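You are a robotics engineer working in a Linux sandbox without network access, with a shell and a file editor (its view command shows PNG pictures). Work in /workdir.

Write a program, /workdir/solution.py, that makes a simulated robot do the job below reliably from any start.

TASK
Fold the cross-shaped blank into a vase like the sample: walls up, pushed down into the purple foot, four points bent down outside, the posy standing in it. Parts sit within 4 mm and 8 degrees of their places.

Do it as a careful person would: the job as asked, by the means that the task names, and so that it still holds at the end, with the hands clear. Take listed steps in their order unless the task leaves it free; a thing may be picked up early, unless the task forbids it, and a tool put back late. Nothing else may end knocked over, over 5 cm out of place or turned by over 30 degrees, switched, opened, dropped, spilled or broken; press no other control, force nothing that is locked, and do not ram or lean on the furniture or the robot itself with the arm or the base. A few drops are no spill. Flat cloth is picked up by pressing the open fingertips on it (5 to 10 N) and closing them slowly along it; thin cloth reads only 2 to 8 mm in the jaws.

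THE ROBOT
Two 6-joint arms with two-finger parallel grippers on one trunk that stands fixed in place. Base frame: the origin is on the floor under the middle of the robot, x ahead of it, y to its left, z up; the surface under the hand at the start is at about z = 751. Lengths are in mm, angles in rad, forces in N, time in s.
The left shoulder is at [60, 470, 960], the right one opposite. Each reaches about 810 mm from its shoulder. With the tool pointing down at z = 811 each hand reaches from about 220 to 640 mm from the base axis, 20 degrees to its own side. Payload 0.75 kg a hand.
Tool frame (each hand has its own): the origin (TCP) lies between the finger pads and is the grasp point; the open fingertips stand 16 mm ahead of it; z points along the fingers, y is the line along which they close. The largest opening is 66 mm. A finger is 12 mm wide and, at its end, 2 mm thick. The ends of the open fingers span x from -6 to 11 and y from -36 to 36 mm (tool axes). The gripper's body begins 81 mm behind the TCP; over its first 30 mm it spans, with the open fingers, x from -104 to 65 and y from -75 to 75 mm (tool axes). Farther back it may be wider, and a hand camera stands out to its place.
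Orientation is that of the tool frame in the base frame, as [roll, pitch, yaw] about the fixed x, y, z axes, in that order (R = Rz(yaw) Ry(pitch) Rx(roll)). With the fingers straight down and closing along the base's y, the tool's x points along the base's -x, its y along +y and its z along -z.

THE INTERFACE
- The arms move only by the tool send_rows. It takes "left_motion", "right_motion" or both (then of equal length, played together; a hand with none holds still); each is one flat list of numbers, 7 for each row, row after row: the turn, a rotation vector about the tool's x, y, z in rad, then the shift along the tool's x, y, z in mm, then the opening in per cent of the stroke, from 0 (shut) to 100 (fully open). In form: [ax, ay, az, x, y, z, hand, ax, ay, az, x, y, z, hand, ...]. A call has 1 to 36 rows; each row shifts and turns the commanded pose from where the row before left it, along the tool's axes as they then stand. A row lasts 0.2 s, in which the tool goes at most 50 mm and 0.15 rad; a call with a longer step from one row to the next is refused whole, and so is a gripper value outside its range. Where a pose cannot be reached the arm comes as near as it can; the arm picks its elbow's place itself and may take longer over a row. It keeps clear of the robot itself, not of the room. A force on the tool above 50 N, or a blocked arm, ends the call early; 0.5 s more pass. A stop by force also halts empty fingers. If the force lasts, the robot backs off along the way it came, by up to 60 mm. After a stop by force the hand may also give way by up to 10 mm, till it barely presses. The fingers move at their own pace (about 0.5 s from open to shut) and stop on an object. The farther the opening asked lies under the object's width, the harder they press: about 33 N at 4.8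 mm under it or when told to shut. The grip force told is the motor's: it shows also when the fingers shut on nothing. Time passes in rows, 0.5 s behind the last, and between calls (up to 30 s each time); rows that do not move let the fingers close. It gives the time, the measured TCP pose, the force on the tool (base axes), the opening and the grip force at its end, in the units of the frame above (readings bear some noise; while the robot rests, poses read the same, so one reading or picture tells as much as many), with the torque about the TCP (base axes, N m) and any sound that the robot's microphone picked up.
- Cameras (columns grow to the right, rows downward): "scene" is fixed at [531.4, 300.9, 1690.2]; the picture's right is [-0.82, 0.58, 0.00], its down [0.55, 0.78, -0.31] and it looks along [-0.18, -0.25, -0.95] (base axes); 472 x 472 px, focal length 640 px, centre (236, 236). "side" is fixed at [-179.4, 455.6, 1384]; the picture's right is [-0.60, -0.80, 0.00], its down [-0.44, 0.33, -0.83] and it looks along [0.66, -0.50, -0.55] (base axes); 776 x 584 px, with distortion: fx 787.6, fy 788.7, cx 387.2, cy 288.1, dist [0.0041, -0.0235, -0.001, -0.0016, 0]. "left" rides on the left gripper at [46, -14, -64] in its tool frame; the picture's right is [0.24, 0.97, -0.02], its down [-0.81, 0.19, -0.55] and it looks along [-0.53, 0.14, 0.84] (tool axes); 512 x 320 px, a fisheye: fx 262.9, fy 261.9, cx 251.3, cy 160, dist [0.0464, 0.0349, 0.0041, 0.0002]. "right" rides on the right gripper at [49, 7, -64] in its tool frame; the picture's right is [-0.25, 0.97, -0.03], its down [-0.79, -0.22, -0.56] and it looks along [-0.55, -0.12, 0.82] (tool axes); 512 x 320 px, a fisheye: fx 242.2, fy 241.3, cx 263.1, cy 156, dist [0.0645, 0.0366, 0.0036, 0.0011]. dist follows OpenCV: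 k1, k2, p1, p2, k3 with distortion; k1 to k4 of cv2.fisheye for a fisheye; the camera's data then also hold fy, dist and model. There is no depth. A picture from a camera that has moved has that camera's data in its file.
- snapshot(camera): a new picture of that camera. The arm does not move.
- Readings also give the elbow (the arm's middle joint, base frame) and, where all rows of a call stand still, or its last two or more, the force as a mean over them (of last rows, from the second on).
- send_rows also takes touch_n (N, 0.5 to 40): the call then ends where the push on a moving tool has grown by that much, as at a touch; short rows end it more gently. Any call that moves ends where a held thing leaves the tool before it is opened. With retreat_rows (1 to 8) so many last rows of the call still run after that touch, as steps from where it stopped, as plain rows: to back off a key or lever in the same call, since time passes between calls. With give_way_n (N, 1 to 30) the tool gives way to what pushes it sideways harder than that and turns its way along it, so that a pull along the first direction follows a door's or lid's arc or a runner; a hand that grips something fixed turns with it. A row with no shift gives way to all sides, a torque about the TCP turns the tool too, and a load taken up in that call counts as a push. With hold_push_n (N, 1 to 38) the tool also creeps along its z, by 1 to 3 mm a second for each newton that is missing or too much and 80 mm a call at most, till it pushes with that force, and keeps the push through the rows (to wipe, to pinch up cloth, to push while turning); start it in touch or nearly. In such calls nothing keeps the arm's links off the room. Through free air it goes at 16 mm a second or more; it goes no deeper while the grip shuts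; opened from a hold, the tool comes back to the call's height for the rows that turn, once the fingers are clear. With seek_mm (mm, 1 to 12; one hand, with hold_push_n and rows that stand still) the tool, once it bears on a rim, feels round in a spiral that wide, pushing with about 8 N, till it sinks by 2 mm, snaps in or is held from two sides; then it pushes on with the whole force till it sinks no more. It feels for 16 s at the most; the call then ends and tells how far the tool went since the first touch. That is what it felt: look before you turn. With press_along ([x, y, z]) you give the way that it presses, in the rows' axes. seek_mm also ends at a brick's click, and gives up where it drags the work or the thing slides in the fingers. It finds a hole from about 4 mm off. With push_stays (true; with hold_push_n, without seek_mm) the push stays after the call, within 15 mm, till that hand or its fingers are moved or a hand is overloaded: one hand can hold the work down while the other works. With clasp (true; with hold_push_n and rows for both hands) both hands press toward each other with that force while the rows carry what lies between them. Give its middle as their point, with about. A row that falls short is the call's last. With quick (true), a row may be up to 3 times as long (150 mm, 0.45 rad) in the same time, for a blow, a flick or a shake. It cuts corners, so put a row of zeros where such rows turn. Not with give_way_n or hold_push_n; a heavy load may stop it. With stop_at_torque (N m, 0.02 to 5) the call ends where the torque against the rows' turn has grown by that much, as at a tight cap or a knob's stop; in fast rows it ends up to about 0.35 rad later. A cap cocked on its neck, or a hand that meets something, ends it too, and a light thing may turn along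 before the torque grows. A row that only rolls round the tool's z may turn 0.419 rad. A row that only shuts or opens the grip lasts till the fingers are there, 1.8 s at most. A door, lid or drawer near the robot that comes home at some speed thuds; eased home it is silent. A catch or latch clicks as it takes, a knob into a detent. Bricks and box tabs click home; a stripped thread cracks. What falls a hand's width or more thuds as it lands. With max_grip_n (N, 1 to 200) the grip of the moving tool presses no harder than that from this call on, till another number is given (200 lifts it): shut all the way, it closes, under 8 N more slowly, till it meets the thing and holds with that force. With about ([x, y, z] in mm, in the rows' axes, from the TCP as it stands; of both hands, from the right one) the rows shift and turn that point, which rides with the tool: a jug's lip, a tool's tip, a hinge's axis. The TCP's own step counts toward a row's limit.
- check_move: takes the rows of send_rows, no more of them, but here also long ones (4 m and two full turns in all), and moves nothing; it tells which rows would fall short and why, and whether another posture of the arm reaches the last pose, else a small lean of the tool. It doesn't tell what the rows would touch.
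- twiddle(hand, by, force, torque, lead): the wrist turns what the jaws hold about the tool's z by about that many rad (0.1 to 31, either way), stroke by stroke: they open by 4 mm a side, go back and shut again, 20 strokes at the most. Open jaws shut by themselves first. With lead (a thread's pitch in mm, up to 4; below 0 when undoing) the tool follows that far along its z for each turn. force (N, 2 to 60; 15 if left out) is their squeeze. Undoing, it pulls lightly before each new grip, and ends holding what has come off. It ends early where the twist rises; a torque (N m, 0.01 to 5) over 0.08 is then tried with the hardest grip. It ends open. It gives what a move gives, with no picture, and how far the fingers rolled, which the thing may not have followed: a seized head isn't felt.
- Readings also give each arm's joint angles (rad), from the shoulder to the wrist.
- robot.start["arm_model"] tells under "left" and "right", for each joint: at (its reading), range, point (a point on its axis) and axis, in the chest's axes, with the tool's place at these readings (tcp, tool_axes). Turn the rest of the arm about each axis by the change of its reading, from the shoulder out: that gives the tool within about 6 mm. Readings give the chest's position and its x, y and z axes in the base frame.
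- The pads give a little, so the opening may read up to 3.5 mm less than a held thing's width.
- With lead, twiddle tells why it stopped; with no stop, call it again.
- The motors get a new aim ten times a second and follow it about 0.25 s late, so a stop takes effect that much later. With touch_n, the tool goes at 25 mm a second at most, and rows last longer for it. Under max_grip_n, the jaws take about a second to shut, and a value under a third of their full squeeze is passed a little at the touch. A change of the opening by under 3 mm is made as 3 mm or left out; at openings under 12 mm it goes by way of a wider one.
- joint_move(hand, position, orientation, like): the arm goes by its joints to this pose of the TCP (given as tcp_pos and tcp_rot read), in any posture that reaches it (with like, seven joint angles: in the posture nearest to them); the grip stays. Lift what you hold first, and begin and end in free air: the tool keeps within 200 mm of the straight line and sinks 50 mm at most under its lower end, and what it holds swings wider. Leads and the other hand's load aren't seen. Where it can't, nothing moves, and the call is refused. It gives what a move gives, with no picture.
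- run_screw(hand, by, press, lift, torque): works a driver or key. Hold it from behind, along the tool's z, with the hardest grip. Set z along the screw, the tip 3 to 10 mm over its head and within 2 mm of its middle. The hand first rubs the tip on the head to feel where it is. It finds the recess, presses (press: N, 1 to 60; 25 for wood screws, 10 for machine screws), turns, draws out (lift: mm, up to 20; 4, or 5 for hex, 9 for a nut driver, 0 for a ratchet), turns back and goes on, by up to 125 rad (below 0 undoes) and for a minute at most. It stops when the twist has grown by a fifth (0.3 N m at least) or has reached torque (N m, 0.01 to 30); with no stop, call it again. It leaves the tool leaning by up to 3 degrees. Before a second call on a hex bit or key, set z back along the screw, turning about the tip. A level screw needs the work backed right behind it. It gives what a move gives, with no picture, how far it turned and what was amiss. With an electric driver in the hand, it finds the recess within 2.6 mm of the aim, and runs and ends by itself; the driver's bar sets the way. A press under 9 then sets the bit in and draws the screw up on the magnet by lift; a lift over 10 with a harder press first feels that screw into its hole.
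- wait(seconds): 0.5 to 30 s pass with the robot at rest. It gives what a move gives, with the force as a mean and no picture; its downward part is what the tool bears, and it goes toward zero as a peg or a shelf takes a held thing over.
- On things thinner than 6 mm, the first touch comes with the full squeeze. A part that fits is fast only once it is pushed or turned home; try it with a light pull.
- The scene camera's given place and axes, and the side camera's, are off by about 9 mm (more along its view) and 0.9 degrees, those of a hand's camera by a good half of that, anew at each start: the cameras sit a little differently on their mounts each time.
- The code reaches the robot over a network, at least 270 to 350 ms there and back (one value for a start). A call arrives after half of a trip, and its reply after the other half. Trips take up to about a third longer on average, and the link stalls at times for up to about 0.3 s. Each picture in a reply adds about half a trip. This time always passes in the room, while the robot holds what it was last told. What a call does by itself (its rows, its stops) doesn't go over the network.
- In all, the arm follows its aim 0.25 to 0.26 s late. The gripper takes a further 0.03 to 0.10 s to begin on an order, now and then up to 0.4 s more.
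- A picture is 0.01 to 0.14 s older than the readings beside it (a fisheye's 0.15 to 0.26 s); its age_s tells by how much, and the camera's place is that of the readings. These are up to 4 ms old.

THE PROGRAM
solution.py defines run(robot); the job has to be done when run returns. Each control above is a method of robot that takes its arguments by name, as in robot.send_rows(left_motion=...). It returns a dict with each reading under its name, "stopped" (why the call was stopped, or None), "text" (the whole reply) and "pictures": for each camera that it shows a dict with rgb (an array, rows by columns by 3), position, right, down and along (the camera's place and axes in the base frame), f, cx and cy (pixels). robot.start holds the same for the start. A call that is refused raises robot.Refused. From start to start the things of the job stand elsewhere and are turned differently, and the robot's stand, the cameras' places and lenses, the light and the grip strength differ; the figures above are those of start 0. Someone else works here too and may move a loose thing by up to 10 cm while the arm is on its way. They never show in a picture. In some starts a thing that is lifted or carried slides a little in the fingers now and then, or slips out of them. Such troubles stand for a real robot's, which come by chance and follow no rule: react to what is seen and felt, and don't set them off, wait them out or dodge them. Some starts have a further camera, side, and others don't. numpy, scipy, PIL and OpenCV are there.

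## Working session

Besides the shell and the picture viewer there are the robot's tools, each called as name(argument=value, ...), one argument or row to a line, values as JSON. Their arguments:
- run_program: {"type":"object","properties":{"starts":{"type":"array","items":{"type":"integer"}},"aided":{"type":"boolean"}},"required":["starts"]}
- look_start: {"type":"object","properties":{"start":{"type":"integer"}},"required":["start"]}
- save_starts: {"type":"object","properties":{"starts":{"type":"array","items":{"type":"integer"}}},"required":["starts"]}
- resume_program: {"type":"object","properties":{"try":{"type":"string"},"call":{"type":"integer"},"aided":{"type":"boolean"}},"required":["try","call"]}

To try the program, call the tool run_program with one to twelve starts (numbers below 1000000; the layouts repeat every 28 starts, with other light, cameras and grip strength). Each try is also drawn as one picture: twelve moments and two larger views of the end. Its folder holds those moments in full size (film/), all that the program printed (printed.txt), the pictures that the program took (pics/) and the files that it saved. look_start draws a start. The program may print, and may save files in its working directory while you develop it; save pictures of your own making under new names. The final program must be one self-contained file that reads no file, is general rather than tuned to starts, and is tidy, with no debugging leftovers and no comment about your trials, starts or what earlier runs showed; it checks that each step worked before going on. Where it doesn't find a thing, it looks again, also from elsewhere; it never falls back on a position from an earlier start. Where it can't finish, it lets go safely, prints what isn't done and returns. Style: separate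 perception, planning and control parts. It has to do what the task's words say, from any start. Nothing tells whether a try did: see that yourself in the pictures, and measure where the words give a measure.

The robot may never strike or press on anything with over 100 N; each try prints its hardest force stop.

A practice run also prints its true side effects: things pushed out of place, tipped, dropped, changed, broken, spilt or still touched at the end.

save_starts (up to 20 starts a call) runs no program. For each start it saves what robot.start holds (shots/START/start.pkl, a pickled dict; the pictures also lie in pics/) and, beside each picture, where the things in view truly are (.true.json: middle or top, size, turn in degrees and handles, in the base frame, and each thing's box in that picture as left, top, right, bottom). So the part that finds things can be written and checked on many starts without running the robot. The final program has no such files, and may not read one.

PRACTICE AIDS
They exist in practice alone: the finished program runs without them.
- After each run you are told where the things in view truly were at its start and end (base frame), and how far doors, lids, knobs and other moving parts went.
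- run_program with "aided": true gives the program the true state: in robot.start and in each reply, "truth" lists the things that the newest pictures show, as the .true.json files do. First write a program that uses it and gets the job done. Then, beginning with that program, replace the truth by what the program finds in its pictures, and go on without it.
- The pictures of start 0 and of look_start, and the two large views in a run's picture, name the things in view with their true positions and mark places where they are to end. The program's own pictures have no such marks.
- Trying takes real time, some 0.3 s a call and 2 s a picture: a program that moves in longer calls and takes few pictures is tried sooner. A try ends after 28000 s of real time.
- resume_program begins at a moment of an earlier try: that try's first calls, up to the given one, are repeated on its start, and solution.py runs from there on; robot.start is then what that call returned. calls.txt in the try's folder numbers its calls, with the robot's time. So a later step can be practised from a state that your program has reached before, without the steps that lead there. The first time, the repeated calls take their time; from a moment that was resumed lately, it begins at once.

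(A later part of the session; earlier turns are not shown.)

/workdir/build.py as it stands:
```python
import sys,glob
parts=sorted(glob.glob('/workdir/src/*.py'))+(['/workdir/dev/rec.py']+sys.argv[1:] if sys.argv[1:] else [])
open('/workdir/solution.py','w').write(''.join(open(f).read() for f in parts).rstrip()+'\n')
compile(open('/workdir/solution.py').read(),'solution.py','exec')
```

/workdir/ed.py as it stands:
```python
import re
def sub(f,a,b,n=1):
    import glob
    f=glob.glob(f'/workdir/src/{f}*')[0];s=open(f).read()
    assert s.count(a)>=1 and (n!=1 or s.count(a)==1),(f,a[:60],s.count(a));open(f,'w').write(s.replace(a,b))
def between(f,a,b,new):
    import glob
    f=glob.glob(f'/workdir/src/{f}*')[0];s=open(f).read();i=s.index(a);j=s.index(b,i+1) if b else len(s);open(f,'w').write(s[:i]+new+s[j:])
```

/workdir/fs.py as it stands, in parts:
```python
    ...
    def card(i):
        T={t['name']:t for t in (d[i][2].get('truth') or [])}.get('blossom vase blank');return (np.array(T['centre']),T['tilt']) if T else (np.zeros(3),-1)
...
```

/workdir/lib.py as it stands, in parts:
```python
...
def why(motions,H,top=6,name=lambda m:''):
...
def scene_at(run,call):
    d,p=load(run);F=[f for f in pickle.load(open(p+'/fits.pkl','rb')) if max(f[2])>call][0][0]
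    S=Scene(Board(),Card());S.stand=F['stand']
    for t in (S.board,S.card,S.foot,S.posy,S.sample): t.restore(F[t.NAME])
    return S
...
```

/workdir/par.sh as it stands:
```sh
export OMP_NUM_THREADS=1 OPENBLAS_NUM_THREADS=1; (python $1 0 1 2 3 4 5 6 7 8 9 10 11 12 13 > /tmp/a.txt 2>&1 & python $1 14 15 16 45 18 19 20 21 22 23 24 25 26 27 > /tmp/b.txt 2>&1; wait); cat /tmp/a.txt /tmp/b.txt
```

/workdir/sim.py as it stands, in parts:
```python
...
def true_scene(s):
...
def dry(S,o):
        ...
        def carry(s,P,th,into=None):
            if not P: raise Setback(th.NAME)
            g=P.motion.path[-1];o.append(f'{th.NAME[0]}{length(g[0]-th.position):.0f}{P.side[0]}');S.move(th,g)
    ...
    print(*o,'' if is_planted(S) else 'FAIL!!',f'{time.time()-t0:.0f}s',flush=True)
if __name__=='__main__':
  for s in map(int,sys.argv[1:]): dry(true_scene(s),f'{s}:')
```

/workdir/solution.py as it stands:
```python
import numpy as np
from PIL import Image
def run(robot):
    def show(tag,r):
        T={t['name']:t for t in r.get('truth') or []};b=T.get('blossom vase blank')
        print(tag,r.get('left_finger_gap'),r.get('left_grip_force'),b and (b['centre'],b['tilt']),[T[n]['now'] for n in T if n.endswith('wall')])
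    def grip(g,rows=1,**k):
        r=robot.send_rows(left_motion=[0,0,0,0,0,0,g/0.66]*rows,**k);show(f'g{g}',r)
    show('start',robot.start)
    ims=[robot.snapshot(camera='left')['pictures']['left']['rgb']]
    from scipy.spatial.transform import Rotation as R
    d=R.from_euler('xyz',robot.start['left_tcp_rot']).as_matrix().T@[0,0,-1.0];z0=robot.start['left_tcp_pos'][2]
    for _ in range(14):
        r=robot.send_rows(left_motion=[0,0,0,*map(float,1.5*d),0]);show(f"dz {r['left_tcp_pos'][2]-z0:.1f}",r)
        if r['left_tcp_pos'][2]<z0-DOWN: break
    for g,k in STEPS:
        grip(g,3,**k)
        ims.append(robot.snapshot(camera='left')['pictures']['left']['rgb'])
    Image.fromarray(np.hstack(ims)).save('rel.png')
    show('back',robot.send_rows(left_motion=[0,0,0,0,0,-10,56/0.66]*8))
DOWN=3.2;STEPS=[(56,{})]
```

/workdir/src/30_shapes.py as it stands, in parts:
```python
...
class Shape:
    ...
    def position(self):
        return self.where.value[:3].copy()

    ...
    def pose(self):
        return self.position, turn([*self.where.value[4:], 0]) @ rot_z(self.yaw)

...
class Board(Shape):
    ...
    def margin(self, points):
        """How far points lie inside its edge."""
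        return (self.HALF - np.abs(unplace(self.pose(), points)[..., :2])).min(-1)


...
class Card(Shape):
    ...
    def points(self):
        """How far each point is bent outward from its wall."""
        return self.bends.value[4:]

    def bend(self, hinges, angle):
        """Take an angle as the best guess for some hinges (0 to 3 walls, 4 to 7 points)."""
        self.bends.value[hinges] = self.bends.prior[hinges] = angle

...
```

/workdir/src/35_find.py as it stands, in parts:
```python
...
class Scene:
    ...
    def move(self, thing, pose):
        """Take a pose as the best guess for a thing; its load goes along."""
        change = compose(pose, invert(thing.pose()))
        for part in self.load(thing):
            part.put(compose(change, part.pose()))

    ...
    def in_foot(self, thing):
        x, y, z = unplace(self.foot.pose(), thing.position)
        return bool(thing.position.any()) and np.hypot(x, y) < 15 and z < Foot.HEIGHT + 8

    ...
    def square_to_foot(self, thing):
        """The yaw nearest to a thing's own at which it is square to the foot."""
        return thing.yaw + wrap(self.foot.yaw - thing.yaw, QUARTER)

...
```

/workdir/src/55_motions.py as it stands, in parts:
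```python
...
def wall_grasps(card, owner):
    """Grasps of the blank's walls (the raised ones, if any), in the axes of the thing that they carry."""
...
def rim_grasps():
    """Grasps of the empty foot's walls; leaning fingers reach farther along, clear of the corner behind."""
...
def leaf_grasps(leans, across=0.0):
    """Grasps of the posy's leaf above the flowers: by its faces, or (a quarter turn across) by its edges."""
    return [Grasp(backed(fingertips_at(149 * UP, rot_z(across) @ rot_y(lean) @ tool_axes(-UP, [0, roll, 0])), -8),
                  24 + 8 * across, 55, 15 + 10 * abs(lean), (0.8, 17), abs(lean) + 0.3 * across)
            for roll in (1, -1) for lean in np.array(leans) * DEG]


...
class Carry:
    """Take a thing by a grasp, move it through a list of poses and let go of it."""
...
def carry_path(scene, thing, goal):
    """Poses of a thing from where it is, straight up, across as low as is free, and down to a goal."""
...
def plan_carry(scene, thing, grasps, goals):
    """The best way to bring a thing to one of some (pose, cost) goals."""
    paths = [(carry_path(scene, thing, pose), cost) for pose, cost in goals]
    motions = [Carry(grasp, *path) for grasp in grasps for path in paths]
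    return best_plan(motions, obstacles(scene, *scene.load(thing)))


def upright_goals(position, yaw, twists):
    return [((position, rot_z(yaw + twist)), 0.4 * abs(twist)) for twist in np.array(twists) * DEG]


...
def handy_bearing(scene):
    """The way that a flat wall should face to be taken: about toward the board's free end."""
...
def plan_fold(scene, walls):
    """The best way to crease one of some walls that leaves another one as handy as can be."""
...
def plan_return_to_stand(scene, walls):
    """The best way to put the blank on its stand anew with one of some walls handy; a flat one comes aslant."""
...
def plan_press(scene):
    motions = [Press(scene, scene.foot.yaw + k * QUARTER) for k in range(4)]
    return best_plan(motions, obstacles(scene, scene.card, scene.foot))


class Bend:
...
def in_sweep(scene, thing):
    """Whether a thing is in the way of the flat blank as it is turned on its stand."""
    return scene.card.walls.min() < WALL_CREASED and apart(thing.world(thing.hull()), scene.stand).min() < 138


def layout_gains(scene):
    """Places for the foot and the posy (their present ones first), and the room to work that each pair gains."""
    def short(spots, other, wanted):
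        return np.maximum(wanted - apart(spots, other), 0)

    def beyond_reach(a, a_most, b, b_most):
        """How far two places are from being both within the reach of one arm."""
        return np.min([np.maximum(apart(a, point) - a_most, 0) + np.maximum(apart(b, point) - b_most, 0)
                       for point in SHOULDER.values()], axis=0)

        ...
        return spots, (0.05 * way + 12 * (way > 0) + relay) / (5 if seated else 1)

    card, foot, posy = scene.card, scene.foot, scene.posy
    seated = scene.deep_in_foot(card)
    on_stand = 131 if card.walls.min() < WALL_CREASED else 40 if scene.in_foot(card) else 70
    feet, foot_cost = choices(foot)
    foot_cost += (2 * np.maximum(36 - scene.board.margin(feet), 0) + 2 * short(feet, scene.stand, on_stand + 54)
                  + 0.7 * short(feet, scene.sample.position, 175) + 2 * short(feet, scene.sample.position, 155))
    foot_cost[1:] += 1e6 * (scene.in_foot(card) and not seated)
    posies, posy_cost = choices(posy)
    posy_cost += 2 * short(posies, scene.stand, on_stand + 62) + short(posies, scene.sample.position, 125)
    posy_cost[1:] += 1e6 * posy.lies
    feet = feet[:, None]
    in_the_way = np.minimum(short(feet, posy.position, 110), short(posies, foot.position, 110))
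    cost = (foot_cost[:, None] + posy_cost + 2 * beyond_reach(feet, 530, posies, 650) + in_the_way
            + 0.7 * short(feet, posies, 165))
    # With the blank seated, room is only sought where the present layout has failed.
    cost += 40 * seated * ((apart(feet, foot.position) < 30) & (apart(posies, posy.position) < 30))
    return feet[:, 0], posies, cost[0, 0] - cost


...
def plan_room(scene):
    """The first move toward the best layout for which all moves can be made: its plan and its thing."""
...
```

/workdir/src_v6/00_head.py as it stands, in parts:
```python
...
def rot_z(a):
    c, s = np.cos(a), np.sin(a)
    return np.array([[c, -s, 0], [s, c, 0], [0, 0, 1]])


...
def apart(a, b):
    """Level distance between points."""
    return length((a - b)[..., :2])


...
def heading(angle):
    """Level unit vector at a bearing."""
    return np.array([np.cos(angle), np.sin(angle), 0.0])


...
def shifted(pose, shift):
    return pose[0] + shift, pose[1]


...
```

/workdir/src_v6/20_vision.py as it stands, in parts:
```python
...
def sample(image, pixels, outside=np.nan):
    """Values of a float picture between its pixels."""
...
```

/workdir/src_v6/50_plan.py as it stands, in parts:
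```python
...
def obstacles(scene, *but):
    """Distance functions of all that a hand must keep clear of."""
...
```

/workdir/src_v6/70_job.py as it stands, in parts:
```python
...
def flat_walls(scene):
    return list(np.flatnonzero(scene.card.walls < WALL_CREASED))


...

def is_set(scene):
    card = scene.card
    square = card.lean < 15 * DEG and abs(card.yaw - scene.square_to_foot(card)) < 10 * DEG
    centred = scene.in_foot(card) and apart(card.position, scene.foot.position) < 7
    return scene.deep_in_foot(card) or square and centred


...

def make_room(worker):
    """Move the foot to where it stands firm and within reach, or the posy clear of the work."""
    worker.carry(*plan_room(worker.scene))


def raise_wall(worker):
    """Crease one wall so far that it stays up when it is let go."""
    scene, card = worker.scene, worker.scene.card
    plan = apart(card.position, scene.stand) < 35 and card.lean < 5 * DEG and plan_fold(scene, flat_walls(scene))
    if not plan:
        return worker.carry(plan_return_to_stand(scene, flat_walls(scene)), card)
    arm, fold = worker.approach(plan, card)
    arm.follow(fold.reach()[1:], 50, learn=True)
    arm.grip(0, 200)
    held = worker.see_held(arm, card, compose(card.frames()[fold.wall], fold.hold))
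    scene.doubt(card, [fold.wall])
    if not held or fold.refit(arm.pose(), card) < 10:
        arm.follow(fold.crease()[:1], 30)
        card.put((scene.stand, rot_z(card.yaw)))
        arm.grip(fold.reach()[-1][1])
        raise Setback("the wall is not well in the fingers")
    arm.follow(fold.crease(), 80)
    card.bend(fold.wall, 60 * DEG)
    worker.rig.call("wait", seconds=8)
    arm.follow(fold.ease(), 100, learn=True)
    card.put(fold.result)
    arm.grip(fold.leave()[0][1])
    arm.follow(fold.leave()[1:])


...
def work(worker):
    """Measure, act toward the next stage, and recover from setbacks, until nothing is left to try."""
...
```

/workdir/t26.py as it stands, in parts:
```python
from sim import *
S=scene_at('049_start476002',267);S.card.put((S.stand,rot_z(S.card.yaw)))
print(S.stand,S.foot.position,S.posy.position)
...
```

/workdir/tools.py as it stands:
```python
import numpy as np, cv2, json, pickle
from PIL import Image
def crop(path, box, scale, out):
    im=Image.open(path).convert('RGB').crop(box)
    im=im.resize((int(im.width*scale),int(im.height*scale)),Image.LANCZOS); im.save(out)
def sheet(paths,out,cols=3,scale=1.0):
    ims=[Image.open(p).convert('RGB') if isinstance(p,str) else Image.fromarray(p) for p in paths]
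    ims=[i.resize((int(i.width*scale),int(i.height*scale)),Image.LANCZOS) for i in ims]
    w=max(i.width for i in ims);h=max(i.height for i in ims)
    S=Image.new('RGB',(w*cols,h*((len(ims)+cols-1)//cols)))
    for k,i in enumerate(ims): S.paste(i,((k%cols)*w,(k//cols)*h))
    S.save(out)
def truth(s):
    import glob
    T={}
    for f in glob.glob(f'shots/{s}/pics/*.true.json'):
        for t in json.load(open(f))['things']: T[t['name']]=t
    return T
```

```bash
cd /workdir && bash par.sh sim.py > /tmp/before.txt; python - <<'EOF'
from ed import *
sub('55','''    foot_cost[1:] += 1e6 * (scene.in_foot(card) and not seated)
''','''    foot_cost += 2 * beyond_reach(feet, 670, scene.stand, 780) * (not scene.in_foot(card))
    foot_cost[1:] += 1e6 * (scene.in_foot(card) and not seated)
''')
sub('70','''def is_set(scene):''','''def is_on_stand(scene):
    return apart(scene.card.position, scene.stand) < 35 and scene.card.lean < 5 * DEG


def is_set(scene):''')
between('70','def make_room(worker):','def raise_wall(worker):','''def make_room(worker):
    """Move the foot to where it stands firm and within reach, or the posy clear of the work.

    A creased blank that lies about on the board goes back to its stand first, if that is free.
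    """
    scene = worker.scene
    astray = not (flat_walls(scene) or is_on_stand(scene) or scene.in_foot(scene.card))
    if astray and apart(scene.posy.position, scene.stand) > 120 and (plan := plan_return_to_stand(scene, range(4))):
        worker.carry(plan, scene.card)
    else:
        worker.carry(*plan_room(scene))


''')
sub('70','''    plan = apart(card.position, scene.stand) < 35 and card.lean < 5 * DEG and plan_fold(scene, flat_walls(scene))''','''    plan = is_on_stand(scene) and plan_fold(scene, flat_walls(scene))''')
EOF
cat /tmp/before.txt
```

```text
0: p134r f40r L L L L b215l [165,193,526]r r r r r p165r  10s
1: L L L L f199r b125l [165,288,506]l l l l l p165r  12s
2: Lsm Ls Ls Ls f54r f280l p172r b120l [296,510,445]l l l l l p296l  12s
3: p72r f31r L L L L b189l [165,217,527]r r r r r p165r  11s
4: L L L L p49r f35r b197l [165,209,526]r r r r r p165r  11s
5: p31r f76r L L L L b196l [165,201,529]r r r r r p165r  11s
6: L L L L f78r f24l b135l [169,304,487]l l l l l p169r  14s
7: Ls Ls Ls L p17r b223l [182,183,487]r r r r r p182r  10s
8: L L L L f135r p36r b128l [171,283,526]l l l l l p171r  11s
9: L L L L f197r b127l [152,311,501]l l l l l* p152r  10s
10: Lsm Lm Lm Ls f64r b134l [166,281,525]r r r r r p166r  10s
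11: p239r Ls Ls Ls L b195l [163,232,447]r r r r r p163r  10s
12: L L L L f110r b154l [166,246,530]r r r r r p166r  10s
13: L L L L f179r b144l [169,283,527]l r r r r p169r  10s
14: L L L L p65r f37r b220l [165,177,527]r r r r r p165r  11s
15: L L L L p57r f44r b190l [165,207,528]r r r r r p165r  11s
16: p169r f29r Lm Lm Lm Lm b188l [165,217,433]r r r r r p165r  11s
45: L L L L f167r b167l [168,250,528]r r r r r p168r  8s
18: p24r f62r L L L L b189l [166,209,528]r r r r r p166r  8s
19: L L L L p84r f123r b189l [165,222,525]r r r r r p165r  9s
20: f62l L L L L b189l [160,217,504]l l l l l p160l  10s
21: p150l p232r L L L L f49r b214l [166,186,527]r r r r r p166r  8s
22: L L L L f71r b248l [166,198,531]r r r r r p166r  10s
23: L L L L f95r p8r b127l [172,274,527]l l l l l p172l  11s
24: p52r f13r Ls L L L b187l [167,219,509]r r r r r p167r  10s
25: L L L L f111r b170l [154,267,531]r p35r r r r r p176r  11s
26: L L L L f105r p32r b130l [170,271,529]l l l l l p170r  12s
27: L L L L b228l [178,195,480]r r r r r p68r p24l p111r  35s
```

```bash
cd /workdir && bash par.sh sim.py > /tmp/after.txt; diff <(sed 's/ *[0-9]*s$//' /tmp/before.txt) <(sed 's/ *[0-9]*s$//' /tmp/after.txt); cat > t27.py <<'EOF'
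from sim import *
S=scene_at('049_start476002',143);S.posy.put((np.array([479,-191,769.]),np.eye(3)));dry(S,'143')
S=scene_at('049_start476002',215);S.card.put(scene_at('049_start476002',143).card.pose());dry(S,'215')
S=scene_at('049_start476002',267);S.card.put((S.stand,rot_z(S.card.yaw)));dry(S,'267')
EOF
timeout 300 python t27.py
```

```text
143 b61l f63r f272l p162r b120l [304,511,446]l l l l l p304l  4s
215 b61l no room!! no room!! no room!! b0l b0l b0l b0l b0l b0l FAIL!! 8s
267 no room!! no room!! no room!! b1l b0l b0l b0l b0l b0l FAIL!! 8s
```

```bash
cd /workdir && cat > s9.py <<'EOF'
from sim import *
def shoved(s,seed):
    rng=np.random.default_rng(seed*100+s);S=true_scene(s)
    for _ in range(200):
        th=(S.foot,S.posy)[rng.integers(2)];p=th.position+rng.uniform(50,100)*heading(rng.uniform(0,7))
        other=S.posy if th is S.foot else S.foot
        if S.board.margin(p)>25 and apart(p,other.position)>90 and apart(p,S.sample.position)>110 and apart(p,S.stand)>165:
            th.put((p,rot_z(th.yaw+rng.uniform(-.4,.4))));break
    return S
if __name__=='__main__':
  for s in map(int,sys.argv[1:]):
    if s==27: continue
    for seed in range(10 if s==2 else 2):
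        S=shoved(s,seed)
        if not (in_sweep(S,S.foot) or in_sweep(S,S.posy)): S.card.bend(range(4),59*DEG);S.card.put((S.stand,rot_z(handy_bearing(S))))
        dry(S,f'{s}/{seed} {S.foot.position[:2].round()} {S.posy.position[:2].round()}:')
EOF
timeout 550 bash par.sh s9.py > /tmp/s9.txt; wc -l /tmp/s9.txt; grep '!!\|^2/' /tmp/s9.txt; cat > t28.py <<'EOF'
from sim import *
S=scene_at('049_start476002',267);S.card.put((S.stand,rot_z(S.card.yaw)))
goals = upright_goals(S.foot.position + 31 * UP, S.square_to_foot(S.card), [0, 90, -90])
paths=[(carry_path(S,S.card,p),c) for p,c in goals];print([p[1][0][2] for p,c in paths])
why([Carry(g,*p) for g in wall_grasps(S.card,S.card) for p in paths],obstacles(S,S.card))
print(S.sample.position,S.board.position,S.board.yaw/DEG,apart(S.foot.position,SHOULDER['right']))
S.card.put((S.foot.position+31*UP,rot_z(S.foot.yaw)));print(plan_press(S))
EOF
python t28.py
```

```text
62 /tmp/s9.txt
2/0 [574. -57.] [ 487. -191.]: f109r f280l p172r b120l [296,510,445]l l l l l p296l  3s
2/1 [568. -93.] [ 487. -191.]: f126r f280l p172r b120l [296,510,445]l l l l l p296l  3s
2/2 [560. -93.] [ 487. -191.]: f120r f280l p172r b120l [296,510,445]l l l l l p296l  3s
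2/3 [573.   2.] [ 487. -191.]: f93r f280l p172r b120l [296,510,445]l l l l l p296l  2s
2/4 [563. -69.] [ 487. -191.]: no room!! no room!! no room!! b251l [145,151,644]PRESS!! BEND!! BEND!! BEND!! BEND!! p145r  59s
2/5 [557. -92.] [ 487. -191.]: f117r f280l p172r b120l [296,510,445]l l l l l p296l  3s
2/6 [ 581. -101.] [ 487. -191.]: f140r f280l p172r b120l [296,510,445]l l l l l p296l  3s
2/7 [548.  10.] [ 487. -191.]: f80l Lsm Ls Ls Ls f312l p172r b120l [296,510,445]l l l l l p296l  11s
2/8 [554. -10.] [ 487. -191.]: f74l f280l p172r b120l [296,510,445]l l l l l p296l  2s
2/9 [542.  13.] [ 487. -191.]: f77l Lsm Ls Ls Ls f312l p172r b120l [296,510,445]l l l l l p296l  11s
12/1 [463. -40.] [ 302. -121.]: f280l b123l [365,497,411]l l l l l p30r p32r p32r p32r p32r p32r p32r p32r posy!! posy!! FAIL!! 7s
[np.float64(972.4105734837498), np.float64(972.4105734837498), np.float64(972.4105734837498)]
3 reachable
0.13 left j5=19@29/33 obs6=-11 
0.12 left j5=-18@29/33 obs6=-11 
0.12 left j3=42@8/33 obs6=-10 
-0.07 left j4=170@16/33 obs6=-12 
-0.07 left j3=32@24/33 obs6=-14 
-0.08 left j5=7@5/33 obs6=-10 
[ 603.09 -216.73  769.77] [537.99  26.22 769.36] 2.9782663312877116 544.6571707388799
Plan(side='right', posture=array([ 0.69,  0.72,  0.89,  0.  ,  1.53, -2.35]), motion=<lib.Press object at 0x7f4bf7e00a50>, cost=np.float64(0.010467144807023964))
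```

```bash
cd /workdir && cat > t29.py <<'EOF'
from s9 import *
import lib
S=shoved(2,4);S.card.bend(range(4),59*DEG);S.card.put((S.stand,rot_z(handy_bearing(S))))
print(S.foot.position,S.foot.yaw/DEG,S.sample.position,[apart(S.foot.position,p) for p in SHOULDER.values()])
for goal in ([476,-5],[480,-40],[490,20]):
  for tw in (-30,-15,0,15,30):
    P=plan_carry(S,S.foot,rim_grasps(),upright_goals(np.array([*goal,S.foot.position[2]]),S.foot.yaw,[tw]))
    print(goal,tw,P and (P.side,round(P.cost,1)),end=' | ')
  print()
p=S.foot.pose();why([Carry(g,[p,shifted(p,12*UP)]) for g in rim_grasps()],obstacles(S,S.foot))
S=shoved(12,1);S.card.bend(range(4),59*DEG);S.card.put((S.stand,rot_z(handy_bearing(S))))
print(S.board.position,S.board.yaw/DEG,S.stand,S.sample.position)
feet,posies,g=layout_gains(S);i,j=np.unravel_index(g.argmax(),g.shape);print(feet[i],posies[j],g.max())
P,th=plan_room(S);S.move(th,P.motion.path[-1]);print(S.foot.position,S.posy.position,S.posy.yaw/DEG,[apart(S.posy.position,p) for p in SHOULDER.values()])
S.card.put((S.foot.position+4*UP,rot_z(S.foot.yaw)));S.card.bend([0,1,2,3],87*DEG);S.card.bend([4,5,6,7],107*DEG)
seat=S.foot.position+3*UP
paths=[(carry_path(S,S.posy,p),c) for p,c in upright_goals(seat,S.posy.yaw,range(-120,121,30))]
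why([Carry(g,*p) for g in leaf_grasps(range(-60,61,15)) for p in paths],obstacles(S,S.posy))
for k in range(3):
    P,th=plan_room(S);S.move(th,P.motion.path[-1]);print(S.foot.position,S.posy.position,S.posy.yaw/DEG)
EOF
timeout 500 python t29.py
```

```text
[563.11 -68.54 768.  ] 56.4475081469528 [ 609.97 -211.85  768.  ] [np.float64(736.986587188875), np.float64(643.6571600868782)]
[476, -5] -30 None | [476, -5] -15 None | [476, -5] 0 None | [476, -5] 15 None | [476, -5] 30 None | 
[480, -40] -30 None | [480, -40] -15 None | [480, -40] 0 None | [480, -40] 15 None | [480, -40] 30 None | 
[490, 20] -30 None | [490, 20] -15 None | [490, 20] 0 None | [490, 20] 15 None | [490, 20] 30 None | 
14 reachable
0.28 right j2=49@2/6 obs6=-15 
0.28 right j2=49@2/6 obs6=-15 
0.28 right j5=28@2/6 obs6=-17 
0.28 right j5=-28@2/6 obs6=-17 
0.19 right j5=22@0/6 obs7=-38 
0.18 right j4=-156@3/6 obs7=-38 
[353. -25. 753.] 4.999999999999995 [336.  124.  783.5] [ 425.16 -264.62  753.  ]
[394.79 231.62 753.  ] [ 302.22 -121.33  753.  ] 178.46723286035655
[394.79 231.62 753.  ] [ 302.22 -121.33  753.  ] -170.00507308415058 [np.float64(639.0203806446734), np.float64(424.5490505830275)]
0 reachable
-0.41 right j3=12@13/32 obs4=51 
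-0.41 right j3=12@13/32 obs4=51 
-0.41 right j3=12@13/30 obs4=53 
-0.41 right j3=12@13/30 obs4=53 
-0.41 right j3=12@13/30 obs4=53 
-0.41 right j3=12@13/30 obs4=53 
[394.79 231.62 753.  ] [319.08 -96.23 753.  ] -170.00507308415058
[394.79 231.62 753.  ] [316.29 -64.35 753.  ] -170.00507308415058
[394.79 231.62 753.  ] [319.08 -96.23 753.  ] -170.00507308415058
```

```bash
cd /workdir && cat src/10_arm.py | sed -n 1,95p
```

```text
# ======================================================================================
# Arm model
# ======================================================================================

SIDES = ("left", "right")
SHOULDER = {"left": np.array([60.0, 470.0, 960.0]), "right": np.array([60.0, -470.0, 960.0])}
JOINT_SIGNS = {"left": np.array([-1, 1, 1, -1, 1, -1]), "right": np.ones(6)}
JOINT_MIN = np.array([-1.35, -0.5, 0.62, -2.9, -1.72, -2.9])
JOINT_MAX = np.array([1.35, 1.14, 2.95, 2.9, 2.1, 2.9])
UPPER_ARM, UPPER_ARM_SKEW, FOREARM, HAND = 305.85, 0.196, 300.0, 199.8
FLANGE = np.array([[0.0, 0.0, 1.0], [0.0, 1.0, 0.0], [-1.0, 0.0, 0.0]])
STIFFNESS = np.array([43.0, 265.0, 227.0, 78.0, 37.0, 10.4]) * 1000
FULL_GAP = 66.0


def nearer_shoulder(point):
    return min(SHOULDER.values(), key=lambda shoulder: apart(shoulder, point))


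def arm_links(side, q):
    """Elbow, wrist and tool rotation at the joint angles q."""
    base = rot_z(q[0])
    lean = q[1] + UPPER_ARM_SKEW
    elbow = SHOULDER[side] + base @ [UPPER_ARM * np.sin(lean), 0, UPPER_ARM * np.cos(lean)]
    forearm = base @ rot_y(q[1] + q[2] - QUARTER)
    rot = forearm @ rot_x(q[3]) @ rot_y(q[4]) @ rot_x(q[5]) @ FLANGE
    return elbow, elbow + FOREARM * forearm[:, 0], rot


def tool_pose(side, q):
    _, wrist, rot = arm_links(side, q)
    return wrist + HAND * rot[:, 2], rot


def within_reach(side, pose):
    """A tool pose, drawn so far toward the shoulder that the elbow stays bent."""
    wrist = backed(pose, HAND)[0] - SHOULDER[side]
    return shifted(pose, -unit(wrist) * max(length(wrist) - (UPPER_ARM + FOREARM - 6), 0))


def both_postures(side, pose):
    """Joint angles of a tool pose, with the wrist bent one way and the other."""
    wrist = backed(pose, HAND)[0] - SHOULDER[side]
    span = np.clip(length(wrist), 50, UPPER_ARM + FOREARM - 0.01)
    at_shoulder = np.arccos((UPPER_ARM**2 + span**2 - FOREARM**2) / (2 * UPPER_ARM * span))
    at_elbow = np.arccos((UPPER_ARM**2 + FOREARM**2 - span**2) / (2 * UPPER_ARM * FOREARM))
    arm = [bearing(wrist),
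           np.arctan2(length(wrist[:2]), wrist[2]) - at_shoulder - UPPER_ARM_SKEW,
           np.pi - at_elbow + UPPER_ARM_SKEW]
    m = (rot_z(arm[0]) @ rot_y(arm[1] + arm[2] - QUARTER)).T @ pose[1] @ FLANGE.T
    bend = np.arccos(np.clip(m[0, 0], -1, 1))
    return [np.array(arm + [np.arctan2(s * m[1, 0], -s * m[2, 0]), s * bend,
                            np.arctan2(s * m[0, 1], s * m[0, 2])]) for s in (1, -1)]


def joint_angles(side, pose, near=None):
    """Joint angles of a tool pose (of the two wrist postures the one nearer to `near`)."""
    postures = both_postures(side, pose)
    if near is None:
        return min(postures, key=lambda q: abs(q[3]))
    postures = [near + wrap(q - near) for q in postures]
    return min(postures, key=lambda q: length(q - near))


def joint_give(side, q, force):
    """How far the joints' commands must lead for the tool to push with a force."""
    position = tool_pose(side, q)[0]
    levers = np.array([tool_pose(side, q + step)[0] - position for step in 1e-4 * np.eye(6)]) * 1e4
    return levers @ force / STIFFNESS


def joint_room(q):
    """Distance of a posture from the nearest joint limit; negative where it is out of reach."""
    return min((q - JOINT_MIN).min(), (JOINT_MAX - q).min())


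# Cross-sections of one finger in the tool's axes: z, x from, x to, y from, y to (y from its pad).
FINGER_CUTS = np.array([[15.3, -1.15, 8.6, 0, 2.1], [-42, -21.8, 20.1, 5.8, 27],
                        [-48, -23, 22, 5.8, 36], [-60, -23, 22, 5.8, 39], [-81, -23, 22, 5.8, 34]])
FINGERTIP = np.array([3.7, 0.0, 15.5])


def finger_cut(cut, gap, sign, count=2):
    z, x0, x1, y0, y1 = cut
    return grid(np.linspace(x0, x1, count), sign * (gap / 2 + np.linspace(y0, y1, count)), [z])


def shell(low, high, step=16):
    """Points on the faces of a box."""
    points = grid(*(np.linspace(a, b, int((b - a) / step) + 2) for a, b in zip(low, high)))
    return points[((points == low) | (points == high)).any(1)]


HAND_BODY = np.concatenate([shell([-33, -75, -105], [33, 75, -81]),
                            shell([36, -28, -81], [65, 28, -52]),
```

```bash
cd /workdir && python - <<'EOF'
from ed import *
sub('55','''    cost = (foot_cost[:, None] + posy_cost + 2 * beyond_reach(feet, 530, posies, 650) + in_the_way
            + 0.7 * short(feet, posies, 165))''','''    cost = (foot_cost[:, None] + posy_cost + in_the_way + 0.7 * short(feet, posies, 165)
            + 2 * beyond_reach(feet, 530, posies, 650 if card.points.min() < POINT_BENT else 570))''')
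EOF
sed -i 's/range(10 if s==2 else 2)/range(1,8)/' s9.py; timeout 570 bash par.sh s9.py > /tmp/s9.txt; cat /tmp/a.txt /tmp/b.txt | wc -l;  grep -h '!!\|^12/1' /tmp/a.txt /tmp/b.txt
```

```text
189
2/4 [563. -69.] [ 487. -191.]: no room!! no room!! no room!! b251l [145,151,644]PRESS!! BEND!! BEND!! BEND!! BEND!! p145r  58s
12/1 [463. -40.] [ 302. -121.]: f280l b123l [365,497,411]l l l l l p72r p32r p272l  2s
```

```bash
cd /workdir && awk 'length>120' src/*.py; python build.py && python -m pyflakes solution.py 2>/dev/null; python -c "import solution" && wc -l solution.py && grep -c "notes\|pickle\|open(" solution.py; rm -rf src_v7; cp -r src src_v7; cp solution.py final_c.py; python -c "print([s%28 for s in (896002,924027,952012,980009,882001,910021,938016,966020,994010,896011,924007,952025)])"
```

```text
2391 solution.py
0
[2, 27, 12, 9, 1, 21, 16, 20, 10, 11, 7, 25]
```

run_program(
  starts=[896002,924027,952012,980009,882001,910021,938016,966020,994010,896011,924007,952025],
)

```text
start 896002: the program ran to its end; ended at 1013 s after 419 calls; force stops 0; side effects: none; picture: runs/053_start896002/film.png
truly, at the start (base frame, mm): purple vase foot middle [499.0, -54.0, 786.0], turned 78.0 degrees; blossom vase blank middle [534.0, 181.0, 798.0], turned 67.0 degrees; paper posy middle [487.0, -196.0, 854.0], turned 1.0 degrees; sample vase middle [610.0, -212.0, 865.0], turned -86.0 degrees; blossom vase blank left point middle [492.0, 79.0, 798.0], turned to -0.0 degrees (shut -122.0, open 0.0); folding board middle [542.0, 29.0, 779.0], turned -86.0 degrees; blossom vase blank left wall middle [510.0, 123.0, 798.0], turned to -0.1 degrees (shut 90.0, open 0.0)
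truly, at the end (base frame, mm): purple vase foot middle [472.0, 275.0, 786.0], turned 103.0 degrees; blossom vase blank middle [472.0, 275.0, 772.0], turned -77.0 degrees; paper posy middle [473.0, 271.0, 859.0], turned 12.0 degrees; blossom vase blank left point middle [463.0, 314.0, 843.0], turned to -107.5 degrees (shut -122.0, open 0.0); blossom vase blank front point middle [433.0, 266.0, 843.0], turned to -107.4 degrees (shut -122.0, open 0.0); blossom vase blank left wall middle [466.0, 302.0, 809.0], turned to 87.6 degrees (shut 90.0, open 0.0); blossom vase blank front wall middle [445.0, 269.0, 809.0], turned to 88.3 degrees (shut 90.0, open 0.0); blossom vase blank back point middle [509.0, 283.0, 843.0], turned to -107.4 degrees (shut -122.0, open 0.0); blossom vase blank right point middle [480.0, 238.0, 843.0], turned to -107.4 degrees (shut -122.0, open 0.0); blossom vase blank back wall middle [498.0, 281.0, 809.0], turned to 89.0 degrees (shut 90.0, open 0.0); blossom vase blank right wall middle [478.0, 249.0, 809.0], turned to 89.7 degrees (shut 90.0, open 0.0)
truly, parts that move: blossom vase blank left point turns from -122 (shut) to 0 (open) degrees: -0 at the start, -178 to -0 on the way, -107.5 at the end; blossom vase blank left wall turns from 90 (shut) to 0 (open) degrees: -0.1 at the start, -1.5 to 106.9 on the way, 87.6 at the end; blossom vase blank back point turns from -122 (shut) to 0 (open) degrees: -0 at the start, -178 to -0 on the way, -107.4 at the end; blossom vase blank back wall turns from 90 (shut) to 0 (open) degrees: -0.1 at the start, -0.1 to 108.3 on the way, 89 at the end; blossom vase blank right point turns from -122 (shut) to 0 (open) degrees: -0 at the start, -178 to -0 on the way, -107.4 at the end; blossom vase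 blank right wall turns from 90 (shut) to 0 (open) degrees: -0.2 at the start, -0.2 to 105.2 on the way, 89.7 at the end; blossom vase blank front wall turns from 90 (shut) to 0 (open) degrees: -0.1 at the start, -0.6 to 107.2 on the way, 88.3 at the end; blossom vase blank front point turns from -122 (shut) to 0 (open) degrees: -0 at the start, -178 to -0 on the way, -107.4 at the end
The vase is finished.

start 924027: the program ran to its end; ended at 996 s after 406 calls; force stops 0; side effects: none; picture: runs/053_start924027/film.png
truly, at the start (base frame, mm): purple vase foot middle [320.0, -67.0, 780.0], turned 4.0 degrees; blossom vase blank middle [381.0, 153.0, 792.0], turned 66.0 degrees; paper posy middle [578.0, -79.0, 782.0], turned 80.0 degrees; blossom vase blank left wall middle [355.0, 95.0, 792.0], turned to -0.2 degrees (shut 90.0, open 0.0); blossom vase blank back wall middle [323.0, 179.0, 792.0], turned to -0.1 degrees (shut 90.0, open 0.0); wooden plaque middle [417.0, -772.0, 755.0], turned -93.0 degrees; blossom vase blank left point middle [335.0, 51.0, 792.0], turned to -0.0 degrees (shut -122.0, open 0.0); blossom vase blank back point middle [280.0, 198.0, 792.0], turned to -0.0 degrees (shut -122.0, open 0.0); blossom vase blank front wall middle [438.0, 127.0, 792.0], turned to -0.1 degrees (shut 90.0, open 0.0); blossom vase blank right wall middle [407.0, 210.0, 792.0], turned to -0.1 degrees (shut 90.0, open 0.0); blossom vase blank front point middle [482.0, 107.0, 792.0], turned to -0.0 degrees (shut -122.0, open 0.0); blossom vase blank right point middle [426.0, 254.0, 792.0], turned to -0.0 degrees (shut -122.0, open 0.0); ink pad lid middle [524.0, -685.0, 769.0], turned to -0.0 degrees (shut 0.0, open 120.0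); rubber stamp middle [527.0, -810.0, 790.0], turned -97.0 degrees; folding board middle [374.0, 5.0, 772.0], turned -95.0 degrees; ink pad middle [526.0, -687.0, 760.0], turned -133.0 degrees
truly, at the end (base frame, mm): purple vase foot middle [326.0, -65.0, 780.0], turned 1.0 degrees; paper posy middle [323.0, -58.0, 853.0], turned -170.0 degrees; sample vase middle [406.0, -244.0, 859.0], turned -95.0 degrees; wooden plaque middle [458.0, -567.0, 755.0], turned -95.0 degrees; bone folder middle [569.0, -472.0, 756.0], turned 9.0 degrees; blossom vase blank front point middle [326.0, -103.0, 837.0], turned to -107.4 degrees (shut -122.0, open 0.0); ink pad lid middle [524.0, -685.0, 769.0], turned to -0.0 degrees (shut 0.0, open 120.0)
truly, parts that move: blossom vase blank left wall turns from 90 (shut) to 0 (open) degrees: -0.2 at the start, -1.4 to 102.8 on the way, 90 at the end; blossom vase blank back wall turns from 90 (shut) to 0 (open) degrees: -0.1 at the start, -0.9 to 100.6 on the way, 88.1 at the end; blossom vase blank left point turns from -122 (shut) to 0 (open) degrees: -0 at the start, -178 to -0 on the way, -107.4 at the end; blossom vase blank back point turns from -122 (shut) to 0 (open) degrees: -0 at the start, -178 to 0.3 on the way, -107.4 at the end; blossom vase blank front wall turns from 90 (shut) to 0 (open) degrees: -0.1 at the start, -0.9 to 101.9 on the way, 89.1 at the end; blossom vase blank right wall turns from 90 (shut) to 0 (open) degrees: -0.1 at the start, -1.2 to 102.2 on the way, 87.3 at the end; blossom vase blank front point turns from -122 (shut) to 0 (open) degrees: -0 at the start, -178 to -0 on the way, -107.4 at the end; blossom vase blank right point turns from -122 (shut) to 0 (open) degrees: -0 at the start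, -178 to -0 on the way, -107.5 at the end
The vase is finished.

start 952012: the program ran to its end; ended at 887 s after 343 calls; force stops 0; side effects: none; picture: runs/053_start952012/film.png
truly, at the start (base frame, mm): purple vase foot middle [463.0, -40.0, 770.0], turned -156.0 degrees; blossom vase blank middle [336.0, 124.0, 783.0], turned 104.0 degrees; paper posy middle [303.0, -183.0, 839.0], turned 178.0 degrees; blossom vase blank back wall middle [275.0, 108.0, 783.0], turned to -0.1 degrees (shut 90.0, open 0.0); blossom vase blank left wall middle [352.0, 63.0, 783.0], turned to -0.2 degrees (shut 90.0, open 0.0); blossom vase blank right wall middle [321.0, 185.0, 783.0], turned to -0.2 degrees (shut 90.0, open 0.0); blossom vase blank front wall middle [398.0, 139.0, 783.0], turned to -0.1 degrees (shut 90.0, open 0.0); blossom vase blank back point middle [229.0, 97.0, 783.0], turned to -0.0 degrees (shut -122.0, open 0.0); blossom vase blank left point middle [364.0, 16.0, 783.0], turned to -0.0 degrees (shut -122.0, open 0.0); blossom vase blank right point middle [309.0, 231.0, 783.0], turned to -0.0 degrees (shut -122.0, open 0.0); blossom vase blank front point middle [444.0, 151.0, 783.0], turned to -0.0 degrees (shut -122.0, open 0.0); folding board middle [353.0, -25.0, 764.0], turned -85.0 degrees; sample vase middle [425.0, -265.0, 850.0], turned -85.0 degrees; cotton swab middle [605.0, 157.0, 784.0], turned -94.0 degrees; cotton swab middle [608.0, 158.0, 784.0], turned 24.0 degrees; cotton swab middle [608.0, 165.0, 784.0], turned 19.0 degrees
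truly, at the end (base frame, mm): purple vase foot middle [380.0, -44.0, 771.0], turned -172.0 degrees; blossom vase blank middle [380.0, -44.0, 757.0], turned -172.0 degrees; paper posy middle [377.0, -39.0, 844.0], turned -171.0 degrees; sample vase middle [427.0, -262.0, 850.0], turned -85.0 degrees; red origami paper middle [541.0, 411.0, 745.0], its own corners [[454.0, 473.0, 745.0], [479.0, 325.0, 748.0], [627.0, 349.0, 745.0], [602.0, 497.0, 748.0]], 100% lying open; wooden plaque middle [560.0, -485.0, 747.0], turned -26.0 degrees; green origami paper middle [527.0, 615.0, 745.0], its own corners [[452.0, 690.0, 748.0], [452.0, 540.0, 745.0], [602.0, 541.0, 749.0], [601.0, 691.0, 745.0]], 100% lying open; bone folder middle [567.0, -394.0, 748.0], turned 140.0 degrees; crumpled green paper ball middle [536.0, 298.0, 758.0], turned -85.0 degrees
truly, parts that move: blossom vase blank back wall turns from 90 (shut) to 0 (open) degrees: -0.1 at the start, -1.1 to 108.5 on the way, 89.5 at the end; blossom vase blank left wall turns from 90 (shut) to 0 (open) degrees: -0.2 at the start, -0.8 to 108.6 on the way, 88.3 at the end; blossom vase blank right wall turns from 90 (shut) to 0 (open) degrees: -0.2 at the start, -0.2 to 106.3 on the way, 89 at the end; blossom vase blank front wall turns from 90 (shut) to 0 (open) degrees: -0.1 at the start, -0.1 to 108.1 on the way, 87.7 at the end; blossom vase blank back point turns from -122 (shut) to 0 (open) degrees: -0 at the start, -178 to -0 on the way, -107.4 at the end; blossom vase blank left point turns from -122 (shut) to 0 (open) degrees: -0 at the start, -178 to -0 on the way, -107.5 at the end; blossom vase blank right point turns from -122 (shut) to 0 (open) degrees: -0 at the start, -178 to -0 on the way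, -107.5 at the end; blossom vase blank front point turns from -122 (shut) to 0 (open) degrees: -0 at the start, -178 to -0 on the way, -107.4 at the end
The vase is finished.

start 980009: the program ran to its end; ended at 910 s after 361 calls; force stops 0; side effects: none; picture: runs/053_start980009/film.png
truly, at the start (base frame, mm): purple vase foot middle [489.0, -49.0, 767.0], turned -124.0 degrees; blossom vase blank middle [376.0, 147.0, 780.0], turned 100.0 degrees; paper posy middle [328.0, -119.0, 836.0], turned -29.0 degrees; sample vase middle [433.0, -250.0, 847.0], turned -89.0 degrees; blossom vase blank back wall middle [314.0, 136.0, 780.0], turned to -0.1 degrees (shut 90.0, open 0.0); blossom vase blank back point middle [267.0, 128.0, 780.0], turned to -0.0 degrees (shut -122.0, open 0.0); blossom vase blank left wall middle [387.0, 84.0, 780.0], turned to -0.2 degrees (shut 90.0, open 0.0); blossom vase blank right wall middle [366.0, 209.0, 780.0], turned to -0.2 degrees (shut 90.0, open 0.0); blossom vase blank left point middle [395.0, 37.0, 780.0], turned to -0.0 degrees (shut -122.0, open 0.0); blossom vase blank front wall middle [438.0, 157.0, 780.0], turned to -0.1 degrees (shut 90.0, open 0.0); blossom vase blank right point middle [358.0, 256.0, 780.0], turned to -0.0 degrees (shut -122.0, open 0.0); blossom vase blank front point middle [486.0, 165.0, 780.0], turned to -0.0 degrees (shut -122.0, open 0.0); folding board middle [377.0, -6.0, 761.0], turned -89.0 degrees; crumpled green paper ball middle [555.0, 186.0, 755.0], turned -93.0 degrees; bone folder middle [577.0, -343.0, 745.0], turned -19.0 degrees; lilac blossom paper middle [646.0, -81.0, 743.0], its own corners [[680.0, -5.0, 742.0], [685.0, -155.0, 742.0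], [684.0, -155.0, 742.0], [680.0, -5.0, 742.0]], 51% lying open
truly, at the end (base frame, mm): purple vase foot middle [317.0, 45.0, 768.0], turned -110.0 degrees; blossom vase blank middle [317.0, 46.0, 754.0], turned -20.0 degrees; paper posy middle [310.0, 48.0, 841.0], turned -111.0 degrees; sample vase middle [433.0, -250.0, 847.0], turned -89.0 degrees; wooden plaque middle [527.0, -533.0, 744.0], turned -56.0 degrees
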